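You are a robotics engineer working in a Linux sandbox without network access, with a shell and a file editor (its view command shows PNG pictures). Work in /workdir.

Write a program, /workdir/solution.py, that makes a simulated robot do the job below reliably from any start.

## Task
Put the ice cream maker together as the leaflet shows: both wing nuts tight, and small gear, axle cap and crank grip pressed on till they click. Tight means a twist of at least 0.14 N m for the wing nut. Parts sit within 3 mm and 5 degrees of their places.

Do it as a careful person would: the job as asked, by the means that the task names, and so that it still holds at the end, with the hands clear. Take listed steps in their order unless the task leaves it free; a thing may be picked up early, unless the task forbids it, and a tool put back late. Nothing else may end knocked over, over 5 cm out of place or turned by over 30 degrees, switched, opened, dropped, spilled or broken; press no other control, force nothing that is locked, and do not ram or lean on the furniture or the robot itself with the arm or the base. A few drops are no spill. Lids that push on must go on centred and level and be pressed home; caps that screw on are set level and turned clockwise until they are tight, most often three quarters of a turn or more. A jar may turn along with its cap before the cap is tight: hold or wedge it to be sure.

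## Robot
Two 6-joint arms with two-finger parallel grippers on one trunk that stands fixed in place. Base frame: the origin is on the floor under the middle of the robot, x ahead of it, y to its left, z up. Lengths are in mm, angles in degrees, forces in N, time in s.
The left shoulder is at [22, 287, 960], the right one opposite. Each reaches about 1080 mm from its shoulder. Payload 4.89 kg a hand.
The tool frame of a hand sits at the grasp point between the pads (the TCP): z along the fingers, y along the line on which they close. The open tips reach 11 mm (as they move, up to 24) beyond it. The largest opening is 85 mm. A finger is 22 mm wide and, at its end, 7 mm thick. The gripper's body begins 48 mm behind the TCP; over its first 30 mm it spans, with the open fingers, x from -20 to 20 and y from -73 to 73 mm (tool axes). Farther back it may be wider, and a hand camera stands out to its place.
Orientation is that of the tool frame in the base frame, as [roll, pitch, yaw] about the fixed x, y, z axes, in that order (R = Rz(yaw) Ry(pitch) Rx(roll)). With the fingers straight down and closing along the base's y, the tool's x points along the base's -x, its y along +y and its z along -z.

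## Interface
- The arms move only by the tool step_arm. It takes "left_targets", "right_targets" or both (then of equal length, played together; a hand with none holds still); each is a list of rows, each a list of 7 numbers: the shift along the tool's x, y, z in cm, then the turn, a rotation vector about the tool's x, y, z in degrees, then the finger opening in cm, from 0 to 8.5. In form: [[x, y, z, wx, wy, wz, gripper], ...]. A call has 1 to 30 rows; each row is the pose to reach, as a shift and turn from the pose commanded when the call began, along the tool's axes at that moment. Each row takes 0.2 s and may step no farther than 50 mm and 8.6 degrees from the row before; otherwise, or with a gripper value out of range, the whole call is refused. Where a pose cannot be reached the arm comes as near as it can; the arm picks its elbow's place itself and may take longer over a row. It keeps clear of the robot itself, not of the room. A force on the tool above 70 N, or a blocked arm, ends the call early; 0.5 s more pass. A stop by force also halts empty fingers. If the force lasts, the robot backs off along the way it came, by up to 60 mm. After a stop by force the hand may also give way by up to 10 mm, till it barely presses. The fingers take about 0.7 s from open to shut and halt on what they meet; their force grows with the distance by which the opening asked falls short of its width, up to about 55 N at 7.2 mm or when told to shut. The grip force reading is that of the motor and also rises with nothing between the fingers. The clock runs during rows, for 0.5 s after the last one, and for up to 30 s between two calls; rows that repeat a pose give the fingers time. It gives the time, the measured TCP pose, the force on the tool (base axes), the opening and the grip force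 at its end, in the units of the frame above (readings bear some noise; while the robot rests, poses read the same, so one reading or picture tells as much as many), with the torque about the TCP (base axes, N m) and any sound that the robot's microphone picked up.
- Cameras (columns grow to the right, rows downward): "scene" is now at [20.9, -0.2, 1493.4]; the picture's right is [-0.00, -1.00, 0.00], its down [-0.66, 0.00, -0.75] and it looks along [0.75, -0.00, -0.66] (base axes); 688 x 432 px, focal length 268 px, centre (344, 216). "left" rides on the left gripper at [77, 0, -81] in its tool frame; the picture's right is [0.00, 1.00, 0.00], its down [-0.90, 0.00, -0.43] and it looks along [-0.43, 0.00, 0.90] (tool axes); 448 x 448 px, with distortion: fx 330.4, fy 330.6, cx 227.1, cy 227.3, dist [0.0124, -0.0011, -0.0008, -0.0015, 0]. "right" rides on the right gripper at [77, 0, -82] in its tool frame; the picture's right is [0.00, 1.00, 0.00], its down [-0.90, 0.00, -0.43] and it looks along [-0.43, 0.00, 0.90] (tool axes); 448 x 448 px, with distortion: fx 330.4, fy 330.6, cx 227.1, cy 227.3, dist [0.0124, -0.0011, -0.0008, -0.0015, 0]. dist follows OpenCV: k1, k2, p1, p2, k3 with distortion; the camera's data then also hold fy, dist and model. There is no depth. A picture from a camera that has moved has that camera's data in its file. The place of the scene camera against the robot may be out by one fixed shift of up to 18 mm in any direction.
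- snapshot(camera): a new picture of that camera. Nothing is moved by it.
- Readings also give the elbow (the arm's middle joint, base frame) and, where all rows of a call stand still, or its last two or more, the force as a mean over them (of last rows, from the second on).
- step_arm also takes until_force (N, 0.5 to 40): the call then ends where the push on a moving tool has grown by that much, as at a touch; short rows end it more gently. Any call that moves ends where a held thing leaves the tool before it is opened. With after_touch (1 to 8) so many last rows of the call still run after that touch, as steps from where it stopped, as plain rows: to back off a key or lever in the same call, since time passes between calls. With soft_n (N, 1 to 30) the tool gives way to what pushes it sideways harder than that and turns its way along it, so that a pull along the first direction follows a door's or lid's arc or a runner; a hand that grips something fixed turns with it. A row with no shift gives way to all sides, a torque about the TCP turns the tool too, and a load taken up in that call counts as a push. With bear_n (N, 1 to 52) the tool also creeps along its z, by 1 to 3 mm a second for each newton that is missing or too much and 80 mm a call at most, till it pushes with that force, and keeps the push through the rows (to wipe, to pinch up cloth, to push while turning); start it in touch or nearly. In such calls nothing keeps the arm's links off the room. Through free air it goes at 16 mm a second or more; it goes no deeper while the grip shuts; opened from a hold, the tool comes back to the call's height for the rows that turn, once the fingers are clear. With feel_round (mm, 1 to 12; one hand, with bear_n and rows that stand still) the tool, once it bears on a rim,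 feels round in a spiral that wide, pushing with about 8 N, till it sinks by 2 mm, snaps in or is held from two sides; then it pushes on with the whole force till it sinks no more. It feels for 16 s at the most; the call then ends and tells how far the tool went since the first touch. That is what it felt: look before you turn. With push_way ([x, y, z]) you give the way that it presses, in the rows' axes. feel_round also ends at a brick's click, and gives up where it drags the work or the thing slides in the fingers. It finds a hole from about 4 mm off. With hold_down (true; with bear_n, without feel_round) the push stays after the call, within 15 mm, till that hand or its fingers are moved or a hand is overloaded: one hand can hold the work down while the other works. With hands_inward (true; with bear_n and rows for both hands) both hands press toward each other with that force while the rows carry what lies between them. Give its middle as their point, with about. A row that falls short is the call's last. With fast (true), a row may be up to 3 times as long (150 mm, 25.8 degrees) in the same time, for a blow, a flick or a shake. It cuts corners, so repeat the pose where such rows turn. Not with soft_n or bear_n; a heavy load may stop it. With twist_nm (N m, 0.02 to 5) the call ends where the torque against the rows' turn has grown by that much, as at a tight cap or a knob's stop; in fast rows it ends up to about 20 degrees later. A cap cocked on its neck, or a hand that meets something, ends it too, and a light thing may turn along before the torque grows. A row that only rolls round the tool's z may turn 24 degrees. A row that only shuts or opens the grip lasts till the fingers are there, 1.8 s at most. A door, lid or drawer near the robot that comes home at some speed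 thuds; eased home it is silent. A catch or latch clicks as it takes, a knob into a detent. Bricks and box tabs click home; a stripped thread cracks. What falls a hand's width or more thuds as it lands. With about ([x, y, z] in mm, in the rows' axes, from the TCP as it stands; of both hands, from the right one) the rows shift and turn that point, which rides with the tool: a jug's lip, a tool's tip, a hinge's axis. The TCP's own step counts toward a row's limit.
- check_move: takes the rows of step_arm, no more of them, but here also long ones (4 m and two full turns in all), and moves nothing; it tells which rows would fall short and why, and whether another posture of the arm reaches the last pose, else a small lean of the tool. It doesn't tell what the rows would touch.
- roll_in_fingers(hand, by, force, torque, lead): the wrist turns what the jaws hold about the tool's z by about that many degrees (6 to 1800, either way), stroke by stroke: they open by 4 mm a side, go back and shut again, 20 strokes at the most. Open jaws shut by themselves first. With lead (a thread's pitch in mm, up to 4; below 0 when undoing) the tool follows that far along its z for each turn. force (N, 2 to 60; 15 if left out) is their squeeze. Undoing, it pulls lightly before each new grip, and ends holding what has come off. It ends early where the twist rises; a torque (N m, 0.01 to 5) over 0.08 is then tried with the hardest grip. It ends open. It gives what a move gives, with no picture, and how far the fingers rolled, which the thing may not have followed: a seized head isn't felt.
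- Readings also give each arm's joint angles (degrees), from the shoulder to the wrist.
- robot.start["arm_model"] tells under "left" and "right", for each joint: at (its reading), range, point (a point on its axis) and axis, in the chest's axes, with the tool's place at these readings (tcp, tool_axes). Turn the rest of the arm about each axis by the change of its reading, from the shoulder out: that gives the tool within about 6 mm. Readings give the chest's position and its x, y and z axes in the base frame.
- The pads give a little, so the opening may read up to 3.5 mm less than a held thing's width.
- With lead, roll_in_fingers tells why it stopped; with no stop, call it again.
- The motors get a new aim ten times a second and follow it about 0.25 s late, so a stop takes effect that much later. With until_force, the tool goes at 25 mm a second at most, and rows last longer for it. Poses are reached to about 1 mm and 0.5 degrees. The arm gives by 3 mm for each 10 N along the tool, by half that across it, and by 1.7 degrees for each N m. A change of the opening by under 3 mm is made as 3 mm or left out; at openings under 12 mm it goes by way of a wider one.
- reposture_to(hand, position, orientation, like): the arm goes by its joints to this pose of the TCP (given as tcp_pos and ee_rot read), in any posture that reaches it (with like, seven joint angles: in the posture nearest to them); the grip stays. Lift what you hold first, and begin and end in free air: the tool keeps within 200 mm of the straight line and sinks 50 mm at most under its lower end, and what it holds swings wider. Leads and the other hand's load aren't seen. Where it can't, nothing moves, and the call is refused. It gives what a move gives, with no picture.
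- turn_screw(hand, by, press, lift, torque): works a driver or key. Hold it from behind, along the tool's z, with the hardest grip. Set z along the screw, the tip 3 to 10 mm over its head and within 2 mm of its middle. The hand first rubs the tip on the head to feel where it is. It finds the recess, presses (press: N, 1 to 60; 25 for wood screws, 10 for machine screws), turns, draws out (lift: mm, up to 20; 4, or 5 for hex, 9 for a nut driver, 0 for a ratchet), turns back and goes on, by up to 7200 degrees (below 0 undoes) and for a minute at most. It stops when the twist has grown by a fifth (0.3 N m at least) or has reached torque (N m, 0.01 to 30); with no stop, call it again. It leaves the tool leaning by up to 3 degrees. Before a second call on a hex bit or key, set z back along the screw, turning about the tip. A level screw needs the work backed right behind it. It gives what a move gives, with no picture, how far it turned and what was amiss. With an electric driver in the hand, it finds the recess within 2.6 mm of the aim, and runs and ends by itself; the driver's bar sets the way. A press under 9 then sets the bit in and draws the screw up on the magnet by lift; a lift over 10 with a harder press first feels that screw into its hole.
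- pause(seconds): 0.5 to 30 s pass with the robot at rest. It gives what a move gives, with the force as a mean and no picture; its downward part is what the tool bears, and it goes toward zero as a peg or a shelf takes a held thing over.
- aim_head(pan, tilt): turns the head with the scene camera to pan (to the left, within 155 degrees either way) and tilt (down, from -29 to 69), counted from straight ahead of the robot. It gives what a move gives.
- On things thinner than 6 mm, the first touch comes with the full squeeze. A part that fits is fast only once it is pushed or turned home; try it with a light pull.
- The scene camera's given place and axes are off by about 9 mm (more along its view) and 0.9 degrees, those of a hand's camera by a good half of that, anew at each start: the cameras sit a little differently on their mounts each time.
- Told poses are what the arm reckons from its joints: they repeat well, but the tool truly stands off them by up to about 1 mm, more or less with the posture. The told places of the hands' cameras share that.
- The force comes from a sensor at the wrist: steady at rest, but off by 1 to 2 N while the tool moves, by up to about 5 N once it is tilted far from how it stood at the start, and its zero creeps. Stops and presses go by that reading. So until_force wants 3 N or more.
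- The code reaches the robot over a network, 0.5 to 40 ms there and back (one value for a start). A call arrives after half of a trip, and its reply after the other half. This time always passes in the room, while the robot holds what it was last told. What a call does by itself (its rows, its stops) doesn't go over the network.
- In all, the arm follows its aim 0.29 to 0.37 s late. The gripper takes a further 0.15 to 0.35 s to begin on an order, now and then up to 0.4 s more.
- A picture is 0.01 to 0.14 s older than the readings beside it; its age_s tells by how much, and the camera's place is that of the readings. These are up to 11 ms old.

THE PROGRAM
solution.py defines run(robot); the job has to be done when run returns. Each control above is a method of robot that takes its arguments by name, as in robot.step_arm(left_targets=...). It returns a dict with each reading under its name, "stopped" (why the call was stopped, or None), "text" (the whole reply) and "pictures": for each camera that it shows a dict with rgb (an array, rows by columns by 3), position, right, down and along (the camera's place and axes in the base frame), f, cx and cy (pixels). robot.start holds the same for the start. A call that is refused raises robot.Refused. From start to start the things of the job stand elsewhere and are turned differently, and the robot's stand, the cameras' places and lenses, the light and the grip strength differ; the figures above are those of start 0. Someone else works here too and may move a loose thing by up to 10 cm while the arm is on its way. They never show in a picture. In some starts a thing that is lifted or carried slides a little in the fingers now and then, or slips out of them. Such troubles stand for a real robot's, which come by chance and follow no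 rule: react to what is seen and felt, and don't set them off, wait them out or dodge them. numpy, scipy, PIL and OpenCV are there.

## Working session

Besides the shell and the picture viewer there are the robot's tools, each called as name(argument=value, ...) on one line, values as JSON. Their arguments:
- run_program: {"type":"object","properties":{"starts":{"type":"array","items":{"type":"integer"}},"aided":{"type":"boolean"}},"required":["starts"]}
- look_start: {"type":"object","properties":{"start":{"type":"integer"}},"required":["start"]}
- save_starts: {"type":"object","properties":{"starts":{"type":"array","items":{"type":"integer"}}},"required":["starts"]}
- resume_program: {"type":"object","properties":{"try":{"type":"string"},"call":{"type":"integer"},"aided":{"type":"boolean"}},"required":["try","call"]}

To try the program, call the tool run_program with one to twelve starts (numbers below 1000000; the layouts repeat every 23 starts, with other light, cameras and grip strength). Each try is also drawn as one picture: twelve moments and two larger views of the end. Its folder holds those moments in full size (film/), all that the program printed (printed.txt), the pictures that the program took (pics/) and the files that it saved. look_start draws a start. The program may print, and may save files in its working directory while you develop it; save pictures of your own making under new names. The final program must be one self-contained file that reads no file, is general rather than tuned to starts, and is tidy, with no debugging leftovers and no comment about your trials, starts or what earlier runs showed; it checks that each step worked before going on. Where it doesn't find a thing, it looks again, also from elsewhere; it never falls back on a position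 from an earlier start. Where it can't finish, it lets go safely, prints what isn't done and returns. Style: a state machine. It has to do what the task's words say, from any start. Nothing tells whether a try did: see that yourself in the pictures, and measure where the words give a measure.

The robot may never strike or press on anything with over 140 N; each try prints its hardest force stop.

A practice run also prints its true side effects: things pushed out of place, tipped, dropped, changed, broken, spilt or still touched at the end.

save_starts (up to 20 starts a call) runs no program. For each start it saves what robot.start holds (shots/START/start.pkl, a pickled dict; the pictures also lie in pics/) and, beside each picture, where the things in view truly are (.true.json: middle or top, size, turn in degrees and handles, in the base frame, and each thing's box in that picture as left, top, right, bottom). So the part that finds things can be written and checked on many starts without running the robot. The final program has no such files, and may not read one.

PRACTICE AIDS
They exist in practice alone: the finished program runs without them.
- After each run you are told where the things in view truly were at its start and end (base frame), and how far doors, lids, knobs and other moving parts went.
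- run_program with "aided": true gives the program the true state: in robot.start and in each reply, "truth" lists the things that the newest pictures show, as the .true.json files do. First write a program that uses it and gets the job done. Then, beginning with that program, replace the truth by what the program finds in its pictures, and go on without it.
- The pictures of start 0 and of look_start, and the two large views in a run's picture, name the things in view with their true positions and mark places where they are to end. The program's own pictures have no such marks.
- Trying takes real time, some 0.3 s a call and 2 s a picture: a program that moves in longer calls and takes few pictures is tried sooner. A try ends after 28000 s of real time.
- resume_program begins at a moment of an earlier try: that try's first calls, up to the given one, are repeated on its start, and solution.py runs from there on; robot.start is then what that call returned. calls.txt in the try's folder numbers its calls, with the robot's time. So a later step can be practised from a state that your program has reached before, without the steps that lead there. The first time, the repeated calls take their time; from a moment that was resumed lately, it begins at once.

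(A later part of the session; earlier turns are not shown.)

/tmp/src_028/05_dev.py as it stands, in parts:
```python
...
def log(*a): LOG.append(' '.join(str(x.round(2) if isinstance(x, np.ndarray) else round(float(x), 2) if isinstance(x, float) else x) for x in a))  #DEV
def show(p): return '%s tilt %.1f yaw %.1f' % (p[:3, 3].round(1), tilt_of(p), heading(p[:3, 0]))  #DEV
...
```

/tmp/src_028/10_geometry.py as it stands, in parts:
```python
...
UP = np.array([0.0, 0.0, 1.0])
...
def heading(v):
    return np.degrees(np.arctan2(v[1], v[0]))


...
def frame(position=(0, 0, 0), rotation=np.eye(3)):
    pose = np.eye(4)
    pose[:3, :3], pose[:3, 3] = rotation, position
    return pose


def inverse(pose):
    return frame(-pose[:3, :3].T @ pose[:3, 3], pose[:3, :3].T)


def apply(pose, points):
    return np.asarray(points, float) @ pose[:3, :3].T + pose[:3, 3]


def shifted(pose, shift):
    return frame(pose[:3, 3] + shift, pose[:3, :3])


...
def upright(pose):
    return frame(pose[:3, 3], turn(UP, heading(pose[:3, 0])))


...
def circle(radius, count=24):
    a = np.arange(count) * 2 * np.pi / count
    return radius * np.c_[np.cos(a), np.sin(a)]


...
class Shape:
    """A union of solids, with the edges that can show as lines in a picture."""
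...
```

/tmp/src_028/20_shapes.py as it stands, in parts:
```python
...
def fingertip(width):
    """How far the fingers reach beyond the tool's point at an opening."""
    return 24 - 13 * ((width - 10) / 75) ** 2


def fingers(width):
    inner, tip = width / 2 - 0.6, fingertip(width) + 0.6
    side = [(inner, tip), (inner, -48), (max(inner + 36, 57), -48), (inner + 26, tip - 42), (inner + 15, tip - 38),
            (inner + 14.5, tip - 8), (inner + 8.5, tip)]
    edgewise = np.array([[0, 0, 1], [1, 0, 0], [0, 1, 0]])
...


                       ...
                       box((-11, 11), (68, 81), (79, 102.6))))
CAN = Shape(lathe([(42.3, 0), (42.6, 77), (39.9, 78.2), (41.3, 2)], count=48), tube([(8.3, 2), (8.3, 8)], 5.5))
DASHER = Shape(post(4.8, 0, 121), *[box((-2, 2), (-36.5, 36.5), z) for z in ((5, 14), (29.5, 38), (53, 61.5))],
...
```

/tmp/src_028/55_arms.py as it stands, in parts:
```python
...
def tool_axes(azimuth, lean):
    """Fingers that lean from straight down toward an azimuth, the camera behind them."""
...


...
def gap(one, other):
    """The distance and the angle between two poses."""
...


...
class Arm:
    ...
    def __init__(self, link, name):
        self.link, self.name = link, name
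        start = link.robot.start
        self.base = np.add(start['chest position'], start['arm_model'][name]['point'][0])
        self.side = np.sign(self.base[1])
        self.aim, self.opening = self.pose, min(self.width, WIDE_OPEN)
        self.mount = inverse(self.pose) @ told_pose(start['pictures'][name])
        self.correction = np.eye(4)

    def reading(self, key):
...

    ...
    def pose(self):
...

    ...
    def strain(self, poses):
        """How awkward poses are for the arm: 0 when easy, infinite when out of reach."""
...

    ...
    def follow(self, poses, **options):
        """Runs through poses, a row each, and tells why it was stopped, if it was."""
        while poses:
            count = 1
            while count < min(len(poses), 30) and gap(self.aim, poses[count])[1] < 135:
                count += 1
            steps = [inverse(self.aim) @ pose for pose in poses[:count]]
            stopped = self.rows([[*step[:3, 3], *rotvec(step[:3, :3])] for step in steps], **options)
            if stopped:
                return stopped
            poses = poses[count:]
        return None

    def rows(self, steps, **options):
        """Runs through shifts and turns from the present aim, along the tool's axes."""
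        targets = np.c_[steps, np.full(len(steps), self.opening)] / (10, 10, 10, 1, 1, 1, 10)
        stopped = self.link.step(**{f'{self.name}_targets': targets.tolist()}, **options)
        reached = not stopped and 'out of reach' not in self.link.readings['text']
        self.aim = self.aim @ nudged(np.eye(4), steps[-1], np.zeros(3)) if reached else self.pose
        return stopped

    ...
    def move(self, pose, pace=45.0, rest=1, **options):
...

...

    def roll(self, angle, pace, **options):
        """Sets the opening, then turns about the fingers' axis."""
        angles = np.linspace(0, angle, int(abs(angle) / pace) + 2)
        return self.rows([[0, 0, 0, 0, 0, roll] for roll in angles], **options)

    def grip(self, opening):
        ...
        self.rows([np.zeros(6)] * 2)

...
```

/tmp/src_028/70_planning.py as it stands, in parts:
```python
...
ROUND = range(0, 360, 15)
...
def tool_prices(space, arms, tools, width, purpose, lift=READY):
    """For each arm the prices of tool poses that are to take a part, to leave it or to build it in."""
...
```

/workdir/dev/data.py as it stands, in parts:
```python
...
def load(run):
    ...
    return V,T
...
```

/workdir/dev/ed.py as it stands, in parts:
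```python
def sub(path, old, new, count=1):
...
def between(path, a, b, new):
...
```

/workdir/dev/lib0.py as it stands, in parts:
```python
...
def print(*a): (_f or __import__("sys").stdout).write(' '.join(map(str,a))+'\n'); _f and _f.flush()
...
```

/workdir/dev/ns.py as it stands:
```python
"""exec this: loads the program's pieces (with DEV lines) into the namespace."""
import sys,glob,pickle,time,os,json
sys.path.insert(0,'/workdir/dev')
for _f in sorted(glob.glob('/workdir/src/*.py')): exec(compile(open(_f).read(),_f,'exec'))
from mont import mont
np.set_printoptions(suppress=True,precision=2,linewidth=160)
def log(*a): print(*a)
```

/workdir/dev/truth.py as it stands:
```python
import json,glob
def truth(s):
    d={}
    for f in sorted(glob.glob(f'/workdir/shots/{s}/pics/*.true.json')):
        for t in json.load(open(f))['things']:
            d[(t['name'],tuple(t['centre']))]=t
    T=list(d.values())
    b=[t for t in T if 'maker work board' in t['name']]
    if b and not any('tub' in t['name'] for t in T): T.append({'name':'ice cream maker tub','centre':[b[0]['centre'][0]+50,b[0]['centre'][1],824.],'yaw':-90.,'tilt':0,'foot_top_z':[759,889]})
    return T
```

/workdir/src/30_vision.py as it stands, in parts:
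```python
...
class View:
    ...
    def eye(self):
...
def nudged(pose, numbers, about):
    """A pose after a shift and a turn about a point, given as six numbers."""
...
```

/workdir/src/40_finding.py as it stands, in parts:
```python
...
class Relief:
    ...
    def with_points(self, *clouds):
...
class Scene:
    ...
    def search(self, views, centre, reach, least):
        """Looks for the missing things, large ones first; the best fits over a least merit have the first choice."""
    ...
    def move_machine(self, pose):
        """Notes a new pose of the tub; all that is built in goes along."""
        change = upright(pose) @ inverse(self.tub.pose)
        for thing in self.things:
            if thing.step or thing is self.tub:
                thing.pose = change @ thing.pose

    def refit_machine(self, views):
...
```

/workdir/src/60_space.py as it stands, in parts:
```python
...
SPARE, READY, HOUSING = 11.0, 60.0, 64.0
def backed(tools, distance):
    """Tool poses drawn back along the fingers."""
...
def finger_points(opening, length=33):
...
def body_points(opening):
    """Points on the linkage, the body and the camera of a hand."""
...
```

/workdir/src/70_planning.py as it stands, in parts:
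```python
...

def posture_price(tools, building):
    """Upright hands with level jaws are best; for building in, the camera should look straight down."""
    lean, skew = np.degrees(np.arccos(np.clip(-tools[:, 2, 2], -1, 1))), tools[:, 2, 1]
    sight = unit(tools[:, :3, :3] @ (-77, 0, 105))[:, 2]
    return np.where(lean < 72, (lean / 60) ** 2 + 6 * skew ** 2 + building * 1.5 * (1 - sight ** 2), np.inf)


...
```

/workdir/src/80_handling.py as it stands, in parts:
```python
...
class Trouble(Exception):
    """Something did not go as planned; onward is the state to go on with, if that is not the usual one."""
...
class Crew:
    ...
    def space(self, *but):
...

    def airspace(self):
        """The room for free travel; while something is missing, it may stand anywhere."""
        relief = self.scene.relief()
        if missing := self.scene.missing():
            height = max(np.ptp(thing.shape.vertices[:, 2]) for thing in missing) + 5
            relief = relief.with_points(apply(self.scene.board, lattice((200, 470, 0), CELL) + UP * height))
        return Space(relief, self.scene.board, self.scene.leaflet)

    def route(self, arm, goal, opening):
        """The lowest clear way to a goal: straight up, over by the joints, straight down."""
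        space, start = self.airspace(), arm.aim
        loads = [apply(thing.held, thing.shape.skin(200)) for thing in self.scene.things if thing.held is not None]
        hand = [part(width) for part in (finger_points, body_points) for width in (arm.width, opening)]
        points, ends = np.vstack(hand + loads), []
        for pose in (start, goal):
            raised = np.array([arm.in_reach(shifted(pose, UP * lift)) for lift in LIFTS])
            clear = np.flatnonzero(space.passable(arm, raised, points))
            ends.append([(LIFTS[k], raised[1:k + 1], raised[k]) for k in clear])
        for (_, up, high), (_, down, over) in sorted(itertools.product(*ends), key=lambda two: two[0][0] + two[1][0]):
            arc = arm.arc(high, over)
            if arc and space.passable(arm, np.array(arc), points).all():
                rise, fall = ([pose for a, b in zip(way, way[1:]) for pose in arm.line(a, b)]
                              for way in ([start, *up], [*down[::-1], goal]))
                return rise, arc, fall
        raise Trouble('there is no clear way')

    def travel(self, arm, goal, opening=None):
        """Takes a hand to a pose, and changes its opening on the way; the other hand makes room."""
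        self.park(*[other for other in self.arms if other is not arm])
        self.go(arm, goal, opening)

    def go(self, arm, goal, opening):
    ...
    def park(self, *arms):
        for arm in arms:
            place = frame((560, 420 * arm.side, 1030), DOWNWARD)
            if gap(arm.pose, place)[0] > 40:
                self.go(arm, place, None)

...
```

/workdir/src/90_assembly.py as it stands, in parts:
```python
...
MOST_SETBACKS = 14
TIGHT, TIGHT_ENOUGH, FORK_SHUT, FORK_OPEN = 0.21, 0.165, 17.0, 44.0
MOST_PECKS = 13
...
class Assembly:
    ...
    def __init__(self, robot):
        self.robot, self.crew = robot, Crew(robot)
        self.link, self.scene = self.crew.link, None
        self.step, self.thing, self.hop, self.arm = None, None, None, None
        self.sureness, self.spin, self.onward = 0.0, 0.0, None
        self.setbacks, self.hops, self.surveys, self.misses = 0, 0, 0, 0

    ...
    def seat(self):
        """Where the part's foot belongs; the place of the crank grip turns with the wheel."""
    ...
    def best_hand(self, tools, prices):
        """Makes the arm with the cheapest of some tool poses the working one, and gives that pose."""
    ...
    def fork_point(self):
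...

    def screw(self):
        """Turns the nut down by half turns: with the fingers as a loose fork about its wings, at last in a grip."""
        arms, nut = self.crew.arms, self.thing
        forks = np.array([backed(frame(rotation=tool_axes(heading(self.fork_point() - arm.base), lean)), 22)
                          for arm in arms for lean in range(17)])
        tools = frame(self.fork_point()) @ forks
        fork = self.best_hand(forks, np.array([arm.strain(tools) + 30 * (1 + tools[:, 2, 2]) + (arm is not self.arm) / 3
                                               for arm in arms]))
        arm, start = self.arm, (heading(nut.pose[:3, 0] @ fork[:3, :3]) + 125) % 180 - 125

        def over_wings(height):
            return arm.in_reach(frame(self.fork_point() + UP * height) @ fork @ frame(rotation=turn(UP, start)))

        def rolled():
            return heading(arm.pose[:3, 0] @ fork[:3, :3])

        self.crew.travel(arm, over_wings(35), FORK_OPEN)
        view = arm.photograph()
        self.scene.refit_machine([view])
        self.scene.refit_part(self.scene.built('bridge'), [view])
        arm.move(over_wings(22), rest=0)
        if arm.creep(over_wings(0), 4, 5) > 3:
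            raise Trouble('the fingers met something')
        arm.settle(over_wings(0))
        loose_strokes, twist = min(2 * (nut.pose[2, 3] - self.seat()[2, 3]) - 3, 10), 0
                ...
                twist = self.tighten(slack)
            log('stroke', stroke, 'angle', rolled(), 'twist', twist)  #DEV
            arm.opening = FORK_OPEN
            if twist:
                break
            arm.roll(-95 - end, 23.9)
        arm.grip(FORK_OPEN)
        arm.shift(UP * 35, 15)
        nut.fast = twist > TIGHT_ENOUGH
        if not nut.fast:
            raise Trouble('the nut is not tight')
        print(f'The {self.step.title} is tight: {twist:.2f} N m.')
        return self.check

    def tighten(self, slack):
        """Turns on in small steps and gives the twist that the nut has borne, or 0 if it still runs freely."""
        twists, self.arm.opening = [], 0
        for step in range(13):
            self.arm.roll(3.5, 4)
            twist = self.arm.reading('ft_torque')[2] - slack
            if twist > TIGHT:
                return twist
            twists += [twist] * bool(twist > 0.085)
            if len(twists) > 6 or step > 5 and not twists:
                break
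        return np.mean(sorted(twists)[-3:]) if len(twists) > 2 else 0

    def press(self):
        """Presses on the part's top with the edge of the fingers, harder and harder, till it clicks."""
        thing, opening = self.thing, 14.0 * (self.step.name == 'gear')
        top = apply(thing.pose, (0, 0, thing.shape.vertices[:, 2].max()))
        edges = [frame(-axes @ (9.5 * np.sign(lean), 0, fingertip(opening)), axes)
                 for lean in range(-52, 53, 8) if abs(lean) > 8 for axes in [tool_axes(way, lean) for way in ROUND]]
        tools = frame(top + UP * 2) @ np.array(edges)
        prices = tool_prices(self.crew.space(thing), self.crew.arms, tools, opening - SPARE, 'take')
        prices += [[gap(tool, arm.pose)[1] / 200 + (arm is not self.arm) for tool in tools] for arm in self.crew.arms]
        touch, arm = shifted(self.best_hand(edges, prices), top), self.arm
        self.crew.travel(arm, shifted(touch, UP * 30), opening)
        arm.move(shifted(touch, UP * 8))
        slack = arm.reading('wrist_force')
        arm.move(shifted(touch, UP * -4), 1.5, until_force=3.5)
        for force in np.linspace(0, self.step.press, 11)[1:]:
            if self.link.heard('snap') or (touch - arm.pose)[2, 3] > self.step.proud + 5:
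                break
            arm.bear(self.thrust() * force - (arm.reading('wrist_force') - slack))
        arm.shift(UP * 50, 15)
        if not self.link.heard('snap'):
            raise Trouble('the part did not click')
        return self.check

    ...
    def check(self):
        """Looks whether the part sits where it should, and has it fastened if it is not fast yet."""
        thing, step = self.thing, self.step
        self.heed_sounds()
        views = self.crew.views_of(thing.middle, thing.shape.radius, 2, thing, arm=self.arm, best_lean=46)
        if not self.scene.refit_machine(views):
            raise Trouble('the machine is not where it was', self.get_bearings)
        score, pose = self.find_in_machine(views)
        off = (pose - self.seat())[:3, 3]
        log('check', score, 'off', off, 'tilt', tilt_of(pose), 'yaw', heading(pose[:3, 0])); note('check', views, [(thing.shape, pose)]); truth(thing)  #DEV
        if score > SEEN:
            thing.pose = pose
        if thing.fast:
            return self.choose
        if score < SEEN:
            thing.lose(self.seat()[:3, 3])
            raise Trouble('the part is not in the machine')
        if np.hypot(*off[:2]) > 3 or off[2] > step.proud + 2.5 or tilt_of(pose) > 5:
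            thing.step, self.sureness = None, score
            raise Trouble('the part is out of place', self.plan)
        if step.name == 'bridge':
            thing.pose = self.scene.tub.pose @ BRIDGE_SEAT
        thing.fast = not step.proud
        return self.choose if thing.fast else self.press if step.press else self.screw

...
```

```bash
cd /workdir; for r in runs/028_* runs/029_* runs/030_*; do echo -n "${r#runs/}: "; python3 - "$r" <<'E'
import sys,re
L=open(sys.argv[1]+'/log.txt').read().splitlines()
t=[re.search(r'tub \[([-\d.]+), ([-\d.]+), [\d.]+\] yaw ([-\d.]+)',l) for l in L]
t=[tuple(map(float,m.groups())) for m in t if m]
le=[l.split()[2] for l in L if l.startswith('screw lean')]
tw=[l.split()[-1] for l in L if l.startswith('stroke') and l.split()[-1]!='0']
print(t[0],'->',tuple(round(b-a) for a,b in zip(t[0],t[-1])),le,tw)
E
done
```

```text
028_start139: (840.0, 0.0, -90.0) -> (3, -22, 0) ['0.0', '0.0'] ['0.23', '0.24']
028_start154: (840.0, -50.0, -90.0) -> (1, -3, -2) ['1.0', '0.0'] ['0.26', '0.27']
028_start163: (890.0, -100.0, -90.0) -> (0, 0, 1) ['8.0', '0.0'] ['0.23', '0.23']
028_start164: (890.0, -50.0, -90.0) -> (1, 1, 0) ['8.0', '2.0'] ['0.23', '0.24']
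028_start169: (890.0, 50.0, -90.0) -> (1, -1, -3) ['2.0', '9.0'] ['0.26', '0.3']
028_start170: (840.0, -50.0, -90.0) -> (1, -2, -2) ['1.0', '0.0'] ['0.23', '0.22']
028_start171: (840.0, 100.0, -90.0) -> (0, 0, -1) ['0.0', '1.0'] ['0.25', '0.25']
028_start172: (890.0, 50.0, -90.0) -> (5, -5, -4) ['2.0', '8.0'] ['0.24', '0.25']
028_start173: (890.0, 0.0, -90.0) -> (0, 1, -1) ['5.0', '5.0'] ['0.24', '0.24']
028_start174: (840.0, 100.0, -90.0) -> (1, -1, -2) ['0.0', '1.0'] ['0.28', '0.22']
028_start175: (840.0, 100.0, -90.0) -> (0, 2, 0) ['0.0', '1.0'] ['0.23', '0.22']
028_start176: (890.0, 100.0, -90.0) -> (0, -1, 0) ['0.0', '9.0'] ['0.22', '0.22']
029_start177: (840.0, -50.0, -90.0) -> (0, 2, -2) ['1.0', '0.0'] ['0.25', '0.26']
029_start178: (840.0, -100.0, -90.0) -> (0, 0, 0) ['1.0', '0.0'] ['0.22', '0.21']
029_start179: (840.0, 100.0, -90.0) -> (0, -2, 0) ['0.0', '1.0'] ['0.23', '0.26']
029_start180: (840.0, 0.0, -90.0) -> (-1, -1, -1) ['0.0', '0.0'] ['0.23', '0.21']
029_start181: (840.0, -50.0, -90.0) -> (0, 0, -1) ['1.0', '0.0'] ['0.23', '0.21']
029_start182: (890.0, 0.0, -90.0) -> (13, 0, -9) ['5.0', '5.0'] ['0.25', '0.19']
029_start183: (840.0, 100.0, -90.0) -> (1, 2, -1) ['0.0', '0.0'] ['0.23', '0.22']
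029_start184: (840.0, -50.0, -90.0) -> (2, -2, -1) ['1.0', '0.0'] ['0.26', '0.27']
029_start185: (840.0, 0.0, -90.0) -> (0, 0, -1) ['0.0', '0.0'] ['0.31', '0.22']
029_start186: (890.0, -100.0, -90.0) -> (1, -1, 0) ['9.0', '0.0'] ['0.23', '0.26']
029_start187: (890.0, -50.0, -90.0) -> (0, -2, -1) ['9.0', '2.0'] ['0.22', '0.26']
029_start188: (840.0, 0.0, -90.0) -> (0, 0, 0) [] []
030_start188: (840.0, 0.0, -90.0) -> (0, 0, 0) [] []
030_start189: (840.0, -50.0, -90.0) -> (2, 2, -1) ['1.0', '0.0'] ['0.21', '0.22']
030_start190: (890.0, 50.0, -90.0) -> (6, -2, -5) ['2.0', '9.0'] ['0.25', '0.23']
030_start191: (840.0, 0.0, -90.0) -> (0, 0, 0) [] []
030_start192: (890.0, 50.0, -90.0) -> (89, -75, 251) ['2.0', '9.0', '9.0', '10.0', '11.0', '11.0', '12.0', '13.0', '14.0'] ['0.26', '0.15', '0.13', '0.13', '0.12', '0.13', '0.11', '0.14', '0.24']
030_start193: (840.0, -50.0, -90.0) -> (0, 0, 0) [] []
030_start194: (840.0, 100.0, -90.0) -> (-1, 1, 1) ['0.0', '1.0'] ['0.25', '0.27']
030_start195: (890.0, 50.0, -90.0) -> (0, 1, 0) ['2.0'] ['0.23']
030_start196: (890.0, 0.0, -90.0) -> (-1, -2, 1) [] []
030_start197: (840.0, 100.0, -90.0) -> (0, 0, -1) ['0.0', '1.0'] ['0.21', '0.22']
030_start198: (840.0, 100.0, -90.0) -> (0, 1, 0) ['0.0', '1.0'] ['0.26', '0.26']
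030_start199: (890.0, 100.0, -90.0) -> (0, 0, 0) [] []
```

```bash
cd /workdir; sed -n 108,116p runs/030_start197/calls.txt | cut -c1-400; python3 - <<'E'
import pickle
s=pickle.load(open('shots/0/start.pkl','rb'))
for k in ('range','at'): print(k, s['arm_model']['right'][k])
E
sed -n 215,232p runs/030_start197/log.txt | cut -c1-200; cat dev/build.py; cat dev/dry.py | head -80
```

```text
108 285.3 s step_arm
109 287.1 s step_arm
110 288.6 s step_arm
111 290.4 s step_arm
112 291.5 s step_arm
113 292.5 s step_arm
114 294.8 s step_arm
115 297.9 s step_arm
116 299.4 s step_arm
range [[-170.0, 170.0], [-95.0, 112.0], [0.0, 0.0], [2.0, 164.0], [-66.0, 273.0], [-170.0, 170.0], [-175.0, 175.0]]
at [-13.56, -13.1, 0.0, 113.1, 100.14, 90.17, -13.54]
    . 121 [312.5] l n13  p[739.1, 186.3, 911.6] F[-0.2, -0.2, 0.1] T[0.03, 0.0, 0.0] w85.1  
    . 123 [317.1] l n18  p[746.7, 271.1, 910.1] F[-0.7, -0.4, 0.1] T[0.11, -0.1, 0.01] w85.1  
    . 124 [319.6] l n9  p[748.7, 302.9, 911.3] F[-0.9, -0.5, 0.6] T[0.1, -0.15, 0.01] w85.1  
look 0.71 [801.1 225.4 763.9] tilt 90.1 yaw 92.9 #26
    truth dasher [744.0, 245.0, 764.0] yaw -109.0 tilt 90 z [759.0, 769.0]; ice cream maker tub [840.0, 100.0, 824.0] yaw -90.0 tilt 0 z [759.0, 889.0]
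== plan dasher call 125 time 319.6
plan [743.6 244.2 763.8] tilt 90.1 yaw 92.9 roll 90 6.6 left w 9.6 lean 34.11 to None
== pick dasher call 125 time 319.6
    . 126 [334.4] l n15  p[663.3, 270.5, 835.1] F[-0.6, -0.3, 2.8] T[0.15, 0.18, 0.08] w20.5  
ready 0.49 of 0.45 [ 0.7  0.8 -0.6] tilt 0.9 yaw -0.2 #27
    truth dasher [744.0, 245.0, 764.0] yaw -109.0 tilt 90 z [759.0, 769.0]; ice cream maker tub [840.0, 100.0, 824.0] yaw -90.0 tilt 0 z [759.0, 889.0]
    . 128 [335.7] l n2  p[663.3, 272.2, 834.4] F[-0.7, -0.3, 2.4] T[0.14, 0.12, 0.09] w20.5  
    . 129 [339.0] l n13 {'until_force': 4.5} p[695.3, 261.7, 785.2] F[-0.7, 0.1, 2.4] T[0.09, 0.15, 0.05] w20.5  
    . 130 [340.7] l n2  p[696.4, 262.0, 785.3] F[-1.1, -0.3, 2.7] T[0.12, 0.09, 0.03] w9.5  
    . 131 [342.2] l n4 {'until_force': 15} p[696.3, 262.0, 798.9] F[-0.6, 0.1, 1.4] T[0.08, 0.14, 0.03] w9.5  
== line_up dasher call 131 time 342.2
    . 132 [344.1] l n5  p[695.6, 262.0, 918.8] F[-0.7, -0.2, 0.7] T[0.14, 0.08, 0.09] w9.5  
    . 133 [348.7] l n18  p[801.9, 143.3, 985.8] F[-0.2, 0.0, 2.2] T[0.07, 0.36, 0.05] w9.5  
"""build.py [final]: joins src/*.py into solution.py; 'final' strips the #DEV lines."""
import sys,glob
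final='final' in sys.argv; out=''
for f in sorted(glob.glob('/workdir/src/*.py')):
    t=''.join(l for l in open(f) if not(final and l.rstrip().endswith('#DEV'))).strip('\n')
    if t: out+=('\n\n\n' if out else '')+t
open('/workdir/solution.py','w').write(out+'\n'); compile(out,'solution.py','exec'); print(out.count('\n')+1,'lines')
"""dry.py layout...: runs the state machine with blind stubs for vision and a trivial contact model."""
exec(open('/workdir/dev/ns.py').read()); exec(open('/workdir/dev/data.py').read())
from mock import Mock
def log(*a): LOG.append(' '.join(str(x) for x in a))
def note(*a): pass
def truth(t): pass
def track(shape,pose,*a,**k): return .7,pose
def fit(shape,pose,*a,**k): return pose
def agreement(*a): return .6
def sort_colours(*a): return {1:1}
def settle_on(kind,pose,*a): return .8,pose
def match(kind,spot,*a): return .9,JOB.thing.pose
class M(Mock):
    def step_arm(s,**kw):
        h='left' if 'left_targets' in kw else 'right'; rows=kw[h+'_targets']; s.st['text']=''; s.st['stopped']=None
        for k in ('left','right'): s.st[k+'_ft_torque']=[0,0,0]
        if 'twist_nm' in kw:
            s.k=s.__dict__.get('k',0)+1
            if s.k%13==0: kw[h+'_targets']=rows[:4]; s.st['stopped']='twist'
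        if len(rows)==2 and abs(rows[-1][5]-3.5)<1e-6: s.st[h+'_ft_torque']=[0,0,.3]
        if sys._getframe(3).f_code.co_name=='bear': s.st['text']='heard: snap'
        r=Mock.step_arm(s,**kw)
        if rows[-1][6]==0 and JOB.thing.step is None: r[h+'_width']=s.st[h+'_width']=JOB.hop.width
        return r
for i in map(int,sys.argv[1:]):
    LOG.clear(); m=M(i); JOB=Assembly(m); board,poses=pickle.load(open(RUNS[i]+'/scene.pkl','rb'))
    def find_table():
        JOB.scene=JOB.crew.scene=Scene(board)
        for t,p in zip(JOB.scene.things,poses): t.pose=p
        JOB.scene.tub.pose=frame(poses[0][:3,3],turn(UP,wrap(heading(poses[0][:3,0]),180)))
        return JOB.choose
    JOB.find_table=find_table; t0=time.time()
    try: JOB.run()
    finally: open('/tmp/dry%d.txt'%i,'w').write('\n'.join(LOG))
    print(i,'time',m.st['time'],'calls',m.n,'cpu',round(time.time()-t0),'hops',JOB.hops,[l for l in LOG if l.startswith('!!')],flush=True)
```

```bash
cd /workdir; grep -l "hold_down" -r runs/01*/ dev 2>/dev/null | head; grep -h -A3 "hold_down" runs/01[3-6]*/log.txt runs/01[3-6]*/printed.txt 2>/dev/null | cut -c1-420 | head -30; cat dev/exp.py; cat dev/mock.py | head -50
```

```text
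runs/012_start27/solution.py
runs/013_start27/solution.py
runs/014_start27/solution.py
runs/015_start27/solution.py
"""exp.py FILE: solution.py = src (without dev tail) + an experiment"""
import sys,glob
src=''.join(open(f).read()+'\n\n' for f in sorted(glob.glob('/workdir/src/*.py')))
open('/workdir/solution.py','w').write(src+open(sys.argv[1]).read())
"""Kinematics-only stand-in for dry runs."""
import sys,pickle,copy,runpy,os,numpy as np
sys.path.insert(0,'/workdir/dev')
from scipy.spatial.transform import Rotation as Rot
from lib0 import ik,rpy
from truth import truth
class Mock:
    class Refused(Exception): pass
    def __init__(s,n):
        s.start=pickle.load(open(f'/workdir/shots/{n}/start.pkl','rb')); s.start['truth']=truth(n); s.st=dict(s.start); s.n=0
    def reply(s): s.n+=1; r=dict(s.st); r['pictures']={}; return r
    def step_arm(s,left_targets=None,right_targets=None,**kw):
        for h,rows in (('left',left_targets),('right',right_targets)):
            if rows is None: continue
            assert 1<=len(rows)<=30
            p0=np.array(s.st[h+'_tcp_pos']); R0=rpy(s.st[h+'_ee_rot']); pp,RR=p0,R0
            for r in rows:
                p=p0+R0@np.array(r[:3])*10; R=R0@Rot.from_rotvec(r[3:6],degrees=True).as_matrix()
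                w=Rot.from_matrix(RR.T@R).as_rotvec(degrees=True)
                assert kw.get("fast") or np.linalg.norm(p-pp)<=50.01 and (np.linalg.norm(w)<=8.6 or (np.hypot(*w[:2])<1e-3 and abs(w[2])<=24)) and 0<=r[6]<=8.5,(r,w)
                q=ik(h,p,R)
                if q is None or abs(q[5])>175: print('MOCK unreachable',h,p.round(),q)
                pp,RR=p,R
            s.st[h+'_tcp_pos']=list(p.round(1).tolist()); s.st[h+'_ee_rot']=Rot.from_matrix(R).as_euler('xyz',degrees=True).round(1).tolist(); s.st[h+'_width']=r[6]*10
            s.st['time']=round(s.st['time']+.2*len(rows)+.5,1)
        return s.reply()
    def snapshot(s,camera): s.n+=1; return {'stopped':None,'text':'','pictures':{camera:s.start['pictures'][camera]},'truth':s.start['truth']}
    def __getattr__(s,k): return lambda **kw: s.reply()
if __name__=='__main__':
    m=Mock(int(sys.argv[1])); os.makedirs('/tmp/mock',exist_ok=True); os.chdir('/tmp/mock')
    runpy.run_path('/workdir/solution.py')['run'](m); print('calls',m.n,'time',m.st['time'])
```

View /workdir/start0/pics/000_scene.png

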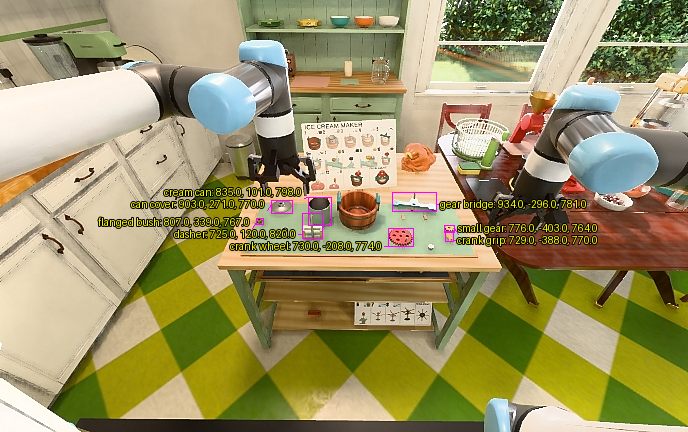

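```bash
cd /workdir; grep -n -B6 -A8 "hold_down" runs/015_start27/solution.py | cut -c1-260 | tail -40; ls runs/015_start27 runs/013_start27; head -c 2500 runs/015_start27/log.txt 2>/dev/null || head -c 2500 runs/015_start27/printed.txt
```

```text
124-    b=B(robot); h='right'; b.verbose=False; st=[839.7,-73.2]
125-    try:
126-        R=tool(-70,40); c=np.array([822,84,876.]); p=c-R[:,2]*24+R[:,0]*-11
127-        b.move('left',[700,250,1000],R,g=0,settle=0)
128-        if fork(b,h,st,-132,906.5,2):
129-            b.move('left',p+[0,0,10],R,settle=0); down(b,'left',20,2,f=4)
130:            b.rows('left',[[0]*7]*4,bear_n=10,hold_down=True,push_way=list(R.T@-UP)); b.rep('left','hold')
131-            for f in (0.2,0.3,0.45):
132-                b.rows(h,[[0,0,0,0,0,2.5*(i+1),1.7] for i in range(20)],twist_nm=f); b.rep(h,f'tight{f}'); seen(b,h,'nut'); b.truth('tub')
133-                b.rows(h,[[0,0,0,0,0,-6,1.7]]); b.rep(h,'ease')
134-            b.rep('left','held'); b.shift('left',[0,0,40])
135-        b.grip(h,44); b.shift(h,[0,0,60]); b.move(h,[650,-300,1020],DOWN)
136-        h='left'; R=tool(-15,10)
137-        over(b,h,(791,411),R,36); ins(b,h,'bush',13,24,2,36,R,tool(0,10),(839.7,0.3),869,26)
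138-        R=tool(-15,15); over(b,h,(882,378),R,36); ins(b,h,'spacer',6,24,1.5,36,R,tool(-15,15),(896.7,0.3),876,30); b.move(h,[650,300,1000],DOWN)
runs/013_start27:
calls.txt
film.png
log.txt
printed.txt
shots.pkl
solution.py

runs/015_start27:
calls.txt
film.png
log.txt
printed.txt
shots.pkl
solution.py
[382.0] fork p[840.2,-74.2,906.5] r[-179.9,0.1,94.9] F[-0.3,-1.0,0.8] T[0.05,-0.03,0.01] w17.0 gf0.5 el40.4  
[387.9] fork p[840.2,-73.5,907.3] r[-179.9,0.0,94.9] F[-1.3,-1.9,0.2] T[-0.03,-0.01,0.02] w17.0 gf0.9 el40.2  
   truth wing nut [839.0, -73.0, 886.0] -55.0 0 [877.0, 895.0]
   truth wing nut [840.0, 74.0, 885.0] -94.0 0 [876.0, 894.0]
   truth ice cream maker tub [840.0, 1.0, 824.0] -90.0 0 [759.0, 889.0]
[397.5] fork p[839.8,-73.7,907.1] r[179.9,0.2,95.0] F[0.0,0.7,1.3] T[-0.12,0.09,0.01] w17.8 gf0.9 el40.6  
[406.4] fork p[840.0,-73.9,906.6] r[180.0,0.2,95.0] F[-0.5,0.2,0.8] T[-0.05,-0.05,0.01] w17.8 gf0.9 el40.4  
[413.4] fork p[840.0,-73.7,906.9] r[-179.9,0.0,-149.8] F[-0.1,0.4,0.7] T[-0.05,-0.01,-0.02] w17.8 gf0.1 el40.6 in row 10 (right hand): the torque grew by the amount asked; the co 
   truth wing nut [839.0, -73.0, 885.0] -118.0 0 [876.0, 894.0]
   truth wing nut [840.0, 74.0, 885.0] -94.0 0 [876.0, 894.0]
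   truth ice cream maker tub [840.0, 1.0, 824.0] -90.0 0 [759.0, 889.0]
[415.2] move p[818.9,90.3,911.1] r[179.9,39.9,109.7] F[-1.6,0.7,0.8] T[0.01,-0.19,0.15] w0.0 gf44.5 el78.9  
[417.2] down p[819.4,90.5,901.1] r[179.8,40.0,109.8] F[-1.0,0.7,1.9] T[0.05,-0.1,0.08] w0.0 gf44.3 el79.2 in row 7 (left hand): the force on the tool changed by as much as w 
[418.7] hold p[819.4,90.6,901.0] r[179.6,40.3,109.6] F[-2.1,0.5,10.7] T[-0.01,-0.08,0.07] w0.0 gf45.1 el79.4  
[420.5] tight0.2 p[839.0,-74.1,907.7] r[-179.8,0.1,-157.5] F[0.4,0.7,0.0] T[-0.1,0.07,0.55] w13.3 gf27.6 el41.0 in row 5 (right hand): the torque grew by the amount asked; the com 
   truth wing nut [839.0, -73.0, 885.0] -133.0 0 [876.0, 894.0]
   truth wing nut [841.0, 74.0, 885.0] -94.0 0 [876.0, 894.0]
   truth ice cream maker tub [840.0, 1.0, 824.0] -91.0 0 [759.0, 889.0]
[421.4] ease p[839.4,-74.0,907.7] r[-179.8,0.2,-152.6] F[0.1,0.5,0.7] T[-0.07,0.03,-0.02] w17.0 gf0.1 el40.9  
[423.6] tight0.3 p[838.9,-74.0,907.5] r[-179.8,0.2,-167.9] F[-0.6,-0.1,0.3] T[-0.01,-0.08,0.34] w18.9 gf12.4 el41.1 in row 9 (right hand): the torque grew by the amount asked; the com 
   truth wing nut [839.0, -73.0, 885.0] -134.0 0 [876.0, 894.0]
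   truth wing nut [841.0, 74.0, 885.0] -94.0 0 [876.0, 894.0]
   truth ice cream maker tub [840.0, 1.0, 824.0] -91.0 0 [759.0, 889.0]
[425.1] ease p[838.9,-73.8,907.2] r[-179.8,0.2,-162.5] F[-0.2,0.7,1.4] T[-0.08,-0.04,-0.01] w16.6 gf0.1 el41.1 in row 1 (right hand): the held thing left the tool; the commanded  
[427.4] tight0.45 p[838.3,-73.8,907.1] r
```

```bash
cd /workdir; cat dev/ed.py; cat > /tmp/e1.py <<'E'
exec(open('/workdir/dev/ed.py').read())
sub('40_finding.py', '''        change = upright(pose) @ inverse(self.tub.pose)
        for thing in self.things:
            if thing.step or thing is self.tub:
                thing.pose = change @ thing.pose
''', '''        old, self.tub.pose = self.tub.pose, upright(pose)
        for thing in self.things:
            if thing.step:
                thing.pose = self.tub.pose @ inverse(old) @ thing.pose
''')
sub('55_arms.py', '''        self.correction = np.eye(4)
''', '''        self.correction, self.holding_down = np.eye(4), False
''')
sub('55_arms.py', '''            if stopped:
                return stopped
            poses = poses[count:]
''', '''            if stopped or gap(self.aim, poses[count - 1])[0] > 20:
                return stopped or 'out of reach'
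            poses = poses[count:]
''')
sub('55_arms.py', '''        reached = not stopped and 'out of reach' not in self.link.readings['text']
        self.aim = self.aim @ nudged(np.eye(4), steps[-1], np.zeros(3)) if reached else self.pose
''', '''        reached = not (stopped or self.holding_down or 'out of reach' in self.link.readings['text'])
        self.aim = self.aim @ nudged(np.eye(4), steps[-1], np.zeros(3)) if reached else self.pose
        self.holding_down = 'hold_down' in options
''')
sub('55_arms.py', '''    def roll(self, angle, pace, **options):''', '''    def hold_down(self, force):
        """Presses straight down, and keeps the push till the hand is moved."""
        self.rows([np.zeros(6)] * 6, bear_n=force, hold_down=True, push_way=(-self.pose[2, :3]).tolist())

    def roll(self, angle, pace, **options):''')
sub('80_handling.py', '''    def airspace(self):
        """The room for free travel; while something is missing, it may stand anywhere."""
        relief = self.scene.relief()
''', '''    def other(self, arm):
        return self.arms[arm is self.arms[0]]

    def airspace(self, *hands):
        """The room for free travel past some hands; while something is missing, it may stand anywhere."""
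        relief = self.scene.relief().with_points(*[apply(arm.pose, body_points(arm.width)) for arm in hands])
''')
sub('80_handling.py', '''        space, start = self.airspace(), arm.aim
''', '''        space, start = self.airspace(*[self.other(arm)] * self.other(arm).holding_down), arm.aim
''')
sub('80_handling.py', '''        self.park(*[other for other in self.arms if other is not arm])
''', '''        self.park(self.other(arm))
''')
sub('80_handling.py', '(560, 420 * arm.side, 1030)', '(520, 500 * arm.side, 1030)')
sub('70_planning.py', '''def posture_price(tools, building):''', '''def touches(opening, leans):
    """Tool poses that touch a spot from above with the edge of the fingers."""
    return np.array([frame(-axes @ (9.5 * np.sign(lean), 0, fingertip(opening)), axes)
                     for lean in leans for axes in [tool_axes(way, lean) for way in ROUND]])


def elbow_room(tools, turning):
    """How far hands at tool poses keep from the axis of one that turns; below its camera, less will do."""
    poses = inverse(turning) @ tools
    x, y, z = np.moveaxis(poses[:, :3, :3] @ np.vstack([finger_points(0), body_points(0)]).T + poses[:, :3, 3:], 1, 0)
    return (np.hypot(x, y) + np.clip(z + 60, 0, 60)).min(axis=1)


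def posture_price(tools, building):''')
sub('90_assembly.py', 'TIGHT, TIGHT_ENOUGH, FORK_SHUT, FORK_OPEN = 0.21, 0.165, 17.0, 44.0', 'TIGHT, FORK_SHUT, FORK_OPEN = 0.24, 17.0, 44.0')
sub('90_assembly.py', 'self.sureness, self.spin, self.onward = 0.0, 0.0, None', 'self.sureness, self.spin, self.fork, self.onward = 0.0, 0.0, None, None')
between('90_assembly.py', '    def screw(self):', '        def over_wings(height):', '''    def choose_fork(self):
        """Chooses the hand that turns the nut, and has it lean as little as its reach allows."""
        arms = self.crew.arms
        forks = np.array([backed(frame(rotation=tool_axes(heading(self.fork_point() - arm.base), lean)), 22)
                          for arm in arms for lean in range(17)])
        tools = frame(self.fork_point()) @ forks
        prices = [arm.strain(tools) + 30 * (1 + tools[:, 2, 2]) + (arm.side * self.step.seat[1] < 0) for arm in arms]
        self.fork = self.best_hand(forks, np.array(prices))
        return self.steady

    def steady(self):
        """Holds the tub down by its rim with the other hand, lest it turn along with the nut."""
        helper, rim = self.crew.other(self.arm), apply(self.scene.tub.pose, TUB_RIM)
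        tools = np.concatenate([frame(spot + UP * 4) @ touches(0, (44, 52, 60)) for spot in rim])
        room = elbow_room(tools, frame(self.fork_point()) @ self.fork)
        prices = tool_prices(self.crew.space(), [helper], tools, -SPARE, 'take')[0] + np.maximum(200 - room, 0) / 20
        if not np.isfinite(prices.min()) or room[np.argmin(prices)] < 135:
            raise Trouble('there is no room to hold the tub', self.screw)
        touch = shifted(tools[np.argmin(prices)], UP * -4)
        log('steady', helper.name, 'price', prices.min(), 'room', room[np.argmin(prices)], show(inverse(self.scene.tub.pose) @ touch))  #DEV
        self.crew.travel(helper, shifted(touch, UP * 30), 0)
        helper.move(shifted(touch, UP * 8), rest=0)
        helper.move(shifted(touch, UP * -6), 2, until_force=3.5)
        helper.hold_down(12)
        if gap(helper.pose, touch)[0] > 7:
            raise Trouble('the hand has missed the rim of the tub')
        return self.screw

    def screw(self):
        """Turns the nut down by half turns: with the fingers as a loose fork about its wings, at last in a grip."""
        arm, nut, fork = self.arm, self.thing, self.fork
        start = (heading(nut.pose[:3, 0] @ fork[:3, :3]) + 125) % 180 - 125

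''')
sub('90_assembly.py', 'self.crew.travel(arm, over_wings(35), FORK_OPEN)', 'self.crew.go(arm, over_wings(35), FORK_OPEN)')
sub('90_assembly.py', 'nut.fast = twist > TIGHT_ENOUGH', 'nut.fast = twist > TIGHT')
between('90_assembly.py', '        twists, self.arm.opening = [], 0', '    def press(self):', '''        self.arm.opening = 0
        for step in range(13):
            self.arm.roll(3.5, 4)
            twist = self.arm.reading('ft_torque')[2] - slack
            if twist > TIGHT:
                return twist
            if step > 5 and twist < 0.085:
                break
        return 0

''')
between('90_assembly.py', '        edges = [frame(-axes', '        prices = tool_prices(self.crew.space(thing), self.crew.arms, tools, opening', '''        edges = touches(opening, [lean for lean in range(-52, 53, 8) if abs(lean) > 8])
        tools = frame(top + UP * 2) @ edges
''')
sub('90_assembly.py', 'self.press if step.press else self.screw', 'self.press if step.press else self.choose_fork')
sub('20_shapes.py', '''CAN = Shape(''', '''TUB_RIM = np.c_[circle(73.5), np.full(24, 79)]
CAN = Shape(''')
E
python3 /tmp/e1.py && python3 dev/build.py && sed -n '/def choose_fork/,/def press/p' src/90_assembly.py
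```

```text
def sub(path, old, new, count=1):
    path='/workdir/src/'+path; s=open(path).read()
    assert s.count(old)>=1, (path, old)
    open(path,'w').write(s.replace(old,new,count))
def between(path, a, b, new):
    path='/workdir/src/'+path; s=open(path).read(); i=s.index(a); j=s.index(b,i) if b else len(s)
    open(path,'w').write(s[:i]+new+s[j:])
2059 lines
    def choose_fork(self):
        """Chooses the hand that turns the nut, and has it lean as little as its reach allows."""
        arms = self.crew.arms
        forks = np.array([backed(frame(rotation=tool_axes(heading(self.fork_point() - arm.base), lean)), 22)
                          for arm in arms for lean in range(17)])
        tools = frame(self.fork_point()) @ forks
        prices = [arm.strain(tools) + 30 * (1 + tools[:, 2, 2]) + (arm.side * self.step.seat[1] < 0) for arm in arms]
        self.fork = self.best_hand(forks, np.array(prices))
        return self.steady

    def steady(self):
        """Holds the tub down by its rim with the other hand, lest it turn along with the nut."""
        helper, rim = self.crew.other(self.arm), apply(self.scene.tub.pose, TUB_RIM)
        tools = np.concatenate([frame(spot + UP * 4) @ touches(0, (44, 52, 60)) for spot in rim])
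        room = elbow_room(tools, frame(self.fork_point()) @ self.fork)
        prices = tool_prices(self.crew.space(), [helper], tools, -SPARE, 'take')[0] + np.maximum(200 - room, 0) / 20
        if not np.isfinite(prices.min()) or room[np.argmin(prices)] < 135:
            raise Trouble('there is no room to hold the tub', self.screw)
        touch = shifted(tools[np.argmin(prices)], UP * -4)
        log('steady', helper.name, 'price', prices.min(), 'room', room[np.argmin(prices)], show(inverse(self.scene.tub.pose) @ touch))  #DEV
        self.crew.travel(helper, shifted(touch, UP * 30), 0)
        helper.move(shifted(touch, UP * 8), rest=0)
        helper.move(shifted(touch, UP * -6), 2, until_force=3.5)
        helper.hold_down(12)
        if gap(helper.pose, touch)[0] > 7:
            raise Trouble('the hand has missed the rim of the tub')
        return self.screw

    def screw(self):
        """Turns the nut down by half turns: with the fingers as a loose fork about its wings, at last in a grip."""
        arm, nut, fork = self.arm, self.thing, self.fork
        start = (heading(nut.pose[:3, 0] @ fork[:3, :3]) + 125) % 180 - 125

        def over_wings(height):
            return arm.in_reach(frame(self.fork_point() + UP * height) @ fork @ frame(rotation=turn(UP, start)))

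        def rolled():
            return heading(arm.pose[:3, 0] @ fork[:3, :3])

        self.crew.go(arm, over_wings(35), FORK_OPEN)
        view = arm.photograph()
        self.scene.refit_machine([view])
        self.scene.refit_part(self.scene.built('bridge'), [view])
        arm.move(over_wings(22), rest=0)
        if arm.creep(over_wings(0), 4, 5) > 3:
            raise Trouble('the fingers met something')
        arm.settle(over_wings(0))
        loose_strokes, twist = min(2 * (nut.pose[2, 3] - self.seat()[2, 3]) - 3, 10), 0
        log('screw lean', tilt_of(fork @ frame(rotation=UPSIDE_DOWN)), 'loose', loose_strokes)  #DEV
        for stroke in range(17):
            slack = arm.reading('ft_torque')[2]
            arm.opening, pace, end = (FORK_SHUT, 23.9, 95) if stroke < loose_strokes else (0, 9.5, 85)
            while rolled() < end - 5 and not twist:
                if not arm.roll(end - rolled(), pace, twist_nm=0.1):
                    break
                twist = self.tighten(slack)
            log('stroke', stroke, 'angle', rolled(), 'twist', twist)  #DEV
            arm.opening = FORK_OPEN
            if twist:
                break
            arm.roll(-95 - end, 23.9)
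        arm.grip(FORK_OPEN)
        arm.shift(UP * 35, 15)
        nut.fast = twist > TIGHT
        if not nut.fast:
            raise Trouble('the nut is not tight')
        print(f'The {self.step.title} is tight: {twist:.2f} N m.')
        return self.check

    def tighten(self, slack):
        """Turns on in small steps and gives the twist that the nut has borne, or 0 if it still runs freely."""
        self.arm.opening = 0
        for step in range(13):
            self.arm.roll(3.5, 4)
            twist = self.arm.reading('ft_torque')[2] - slack
            if twist > TIGHT:
                return twist
            if step > 5 and twist < 0.085:
                break
        return 0

    def press(self):
```

```bash
cd /workdir; cat > /tmp/e1.py <<'E'
exec(open('/workdir/dev/ed.py').read())
between('90_assembly.py', '        prices = [arm.strain(tools) + 30', '        return self.steady', '''        prices = np.array([arm.strain(tools) + (arm.side * self.step.seat[1] < 0) / 5 for arm in arms])
        self.fork = self.best_hand(forks, prices + 30 * (1 + tools[:, 2, 2]))
''')
between('90_assembly.py', '        if not np.isfinite(prices.min()) or room', '        touch = shifted(tools[np.argmin(prices)], UP * -4)', '''        prices[room < 135] = np.inf
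        if not np.isfinite(prices.min()):
            self.crew.park(helper)
            return self.screw
''')
E
python3 /tmp/e1.py && python3 dev/build.py && (timeout 550 python3 dev/dry.py 0 2 3 8 & timeout 550 python3 dev/dry.py 12 15 21 1; wait); grep -h "^steady\|screw lean" /tmp/dry{0,2,3,8,12,15,21,1}.txt | cut -c1-160
```

```text
2061 lines
The left wing nut is tight: 0.30 N m.
The right wing nut is tight: 0.30 N m.
The ice cream maker is put together.
12 time 841.4 calls 450 cpu 57 hops 15 []
The left wing nut is tight: 0.30 N m.
The right wing nut is tight: 0.30 N m.
The ice cream maker is put together.
0 time 811.3 calls 431 cpu 65 hops 14 []
The left wing nut is tight: 0.30 N m.
The right wing nut is tight: 0.30 N m.
The ice cream maker is put together.
15 time 881.0 calls 469 cpu 56 hops 16 []
The left wing nut is tight: 0.30 N m.
The right wing nut is tight: 0.30 N m.
The ice cream maker is put together.
2 time 858.1 calls 455 cpu 77 hops 15 []
The left wing nut is tight: 0.30 N m.
The right wing nut is tight: 0.30 N m.
The ice cream maker is put together.
21 time 863.5 calls 453 cpu 69 hops 15 []
The left wing nut is tight: 0.30 N m.
The right wing nut is tight: 0.30 N m.
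The ice cream maker is put together.
3 time 820.1 calls 437 cpu 57 hops 14 []
The left wing nut is tight: 0.30 N m.
The right wing nut is tight: 0.30 N m.
The ice cream maker is put together.
1 time 809.5 calls 435 cpu 52 hops 14 []
The left wing nut is tight: 0.30 N m.
The right wing nut is tight: 0.30 N m.
The ice cream maker is put together.
8 time 880.2 calls 460 cpu 64 hops 15 []
steady right price 1.5641587083050492 room 180.3346299938865 [-56.9 -60.3 102.7] tilt 136.0 yaw -120.3
screw lean 0.9999999999999002 loose -3.0
steady left price 1.5456569873422485 room 180.40972490630696 [-56.8  60.4 102.7] tilt 136.0 yaw 119.7
screw lean 0.0 loose -3.0
steady left price 2.1593716477286122 room 177.27006929424292 [-67.3 -56.   99.1] tilt 120.0 yaw -165.2
screw lean 7.999999999999981 loose -3.0
steady left price 1.5415797224923207 room 180.4026172296044 [-56.8  60.4 102.7] tilt 136.0 yaw 119.8
screw lean 0.0 loose -3.0
steady right price 1.5607951834407894 room 180.3996943524325 [-56.8 -60.4 102.7] tilt 136.0 yaw -120.0
screw lean 8.999999999999984 loose -3.0
steady left price 1.5436047931116144 room 180.46798316616753 [-56.8  60.4 102.7] tilt 136.0 yaw 120.0
screw lean 1.9999999999999472 loose -3.0
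steady right price 1.5431234870027808 room 180.47802939410292 [-56.8 -60.4 102.7] tilt 136.0 yaw -119.9
screw lean 1.9999999999999472 loose -3.0
steady left price 1.5619341545950531 room 180.37620576028115 [-56.8  60.3 102.7] tilt 136.0 yaw 120.1
screw lean 7.999999999999981 loose -3.0
steady right price 1.5476984778505571 room 180.510693478711 [-56.8 -60.4 102.7] tilt 136.0 yaw -119.8
screw lean 4.999999999999919 loose -3.0
steady left price 1.5502064395655966 room 180.46303333651477 [-56.8  60.3 102.7] tilt 136.0 yaw 120.2
screw lean 4.999999999999919 loose -3.0
steady right price 1.5436945281202739 room 180.3625707183467 [-56.8 -60.3 102.7] tilt 136.0 yaw -120.2
screw lean 0.0 loose -3.0
steady right price 2.146351022198895 room 177.52920833451248 [-67.3  56.1  99.1] tilt 120.0 yaw 164.8
screw lean 7.999999999999981 loose -3.0
steady right price 1.5502425517785818 room 180.4626526557101 [-56.8 -60.3 102.7] tilt 136.0 yaw -120.2
screw lean 4.999999999999919 loose -3.0
steady left price 1.5475842949407121 room 180.5130005697527 [-56.8  60.4 102.7] tilt 136.0 yaw 119.8
screw lean 4.999999999999919 loose -3.0
steady right price 1.5541635638790248 room 180.37492017937484 [-56.8 -60.3 102.7] tilt 136.0 yaw -120.1
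screw lean 0.0 loose -3.0
steady left price 1.5534090204330104 room 180.3867379210677 [-56.8  60.4 102.7] tilt 136.0 yaw 119.9
screw lean 0.0 loose -3.0
```

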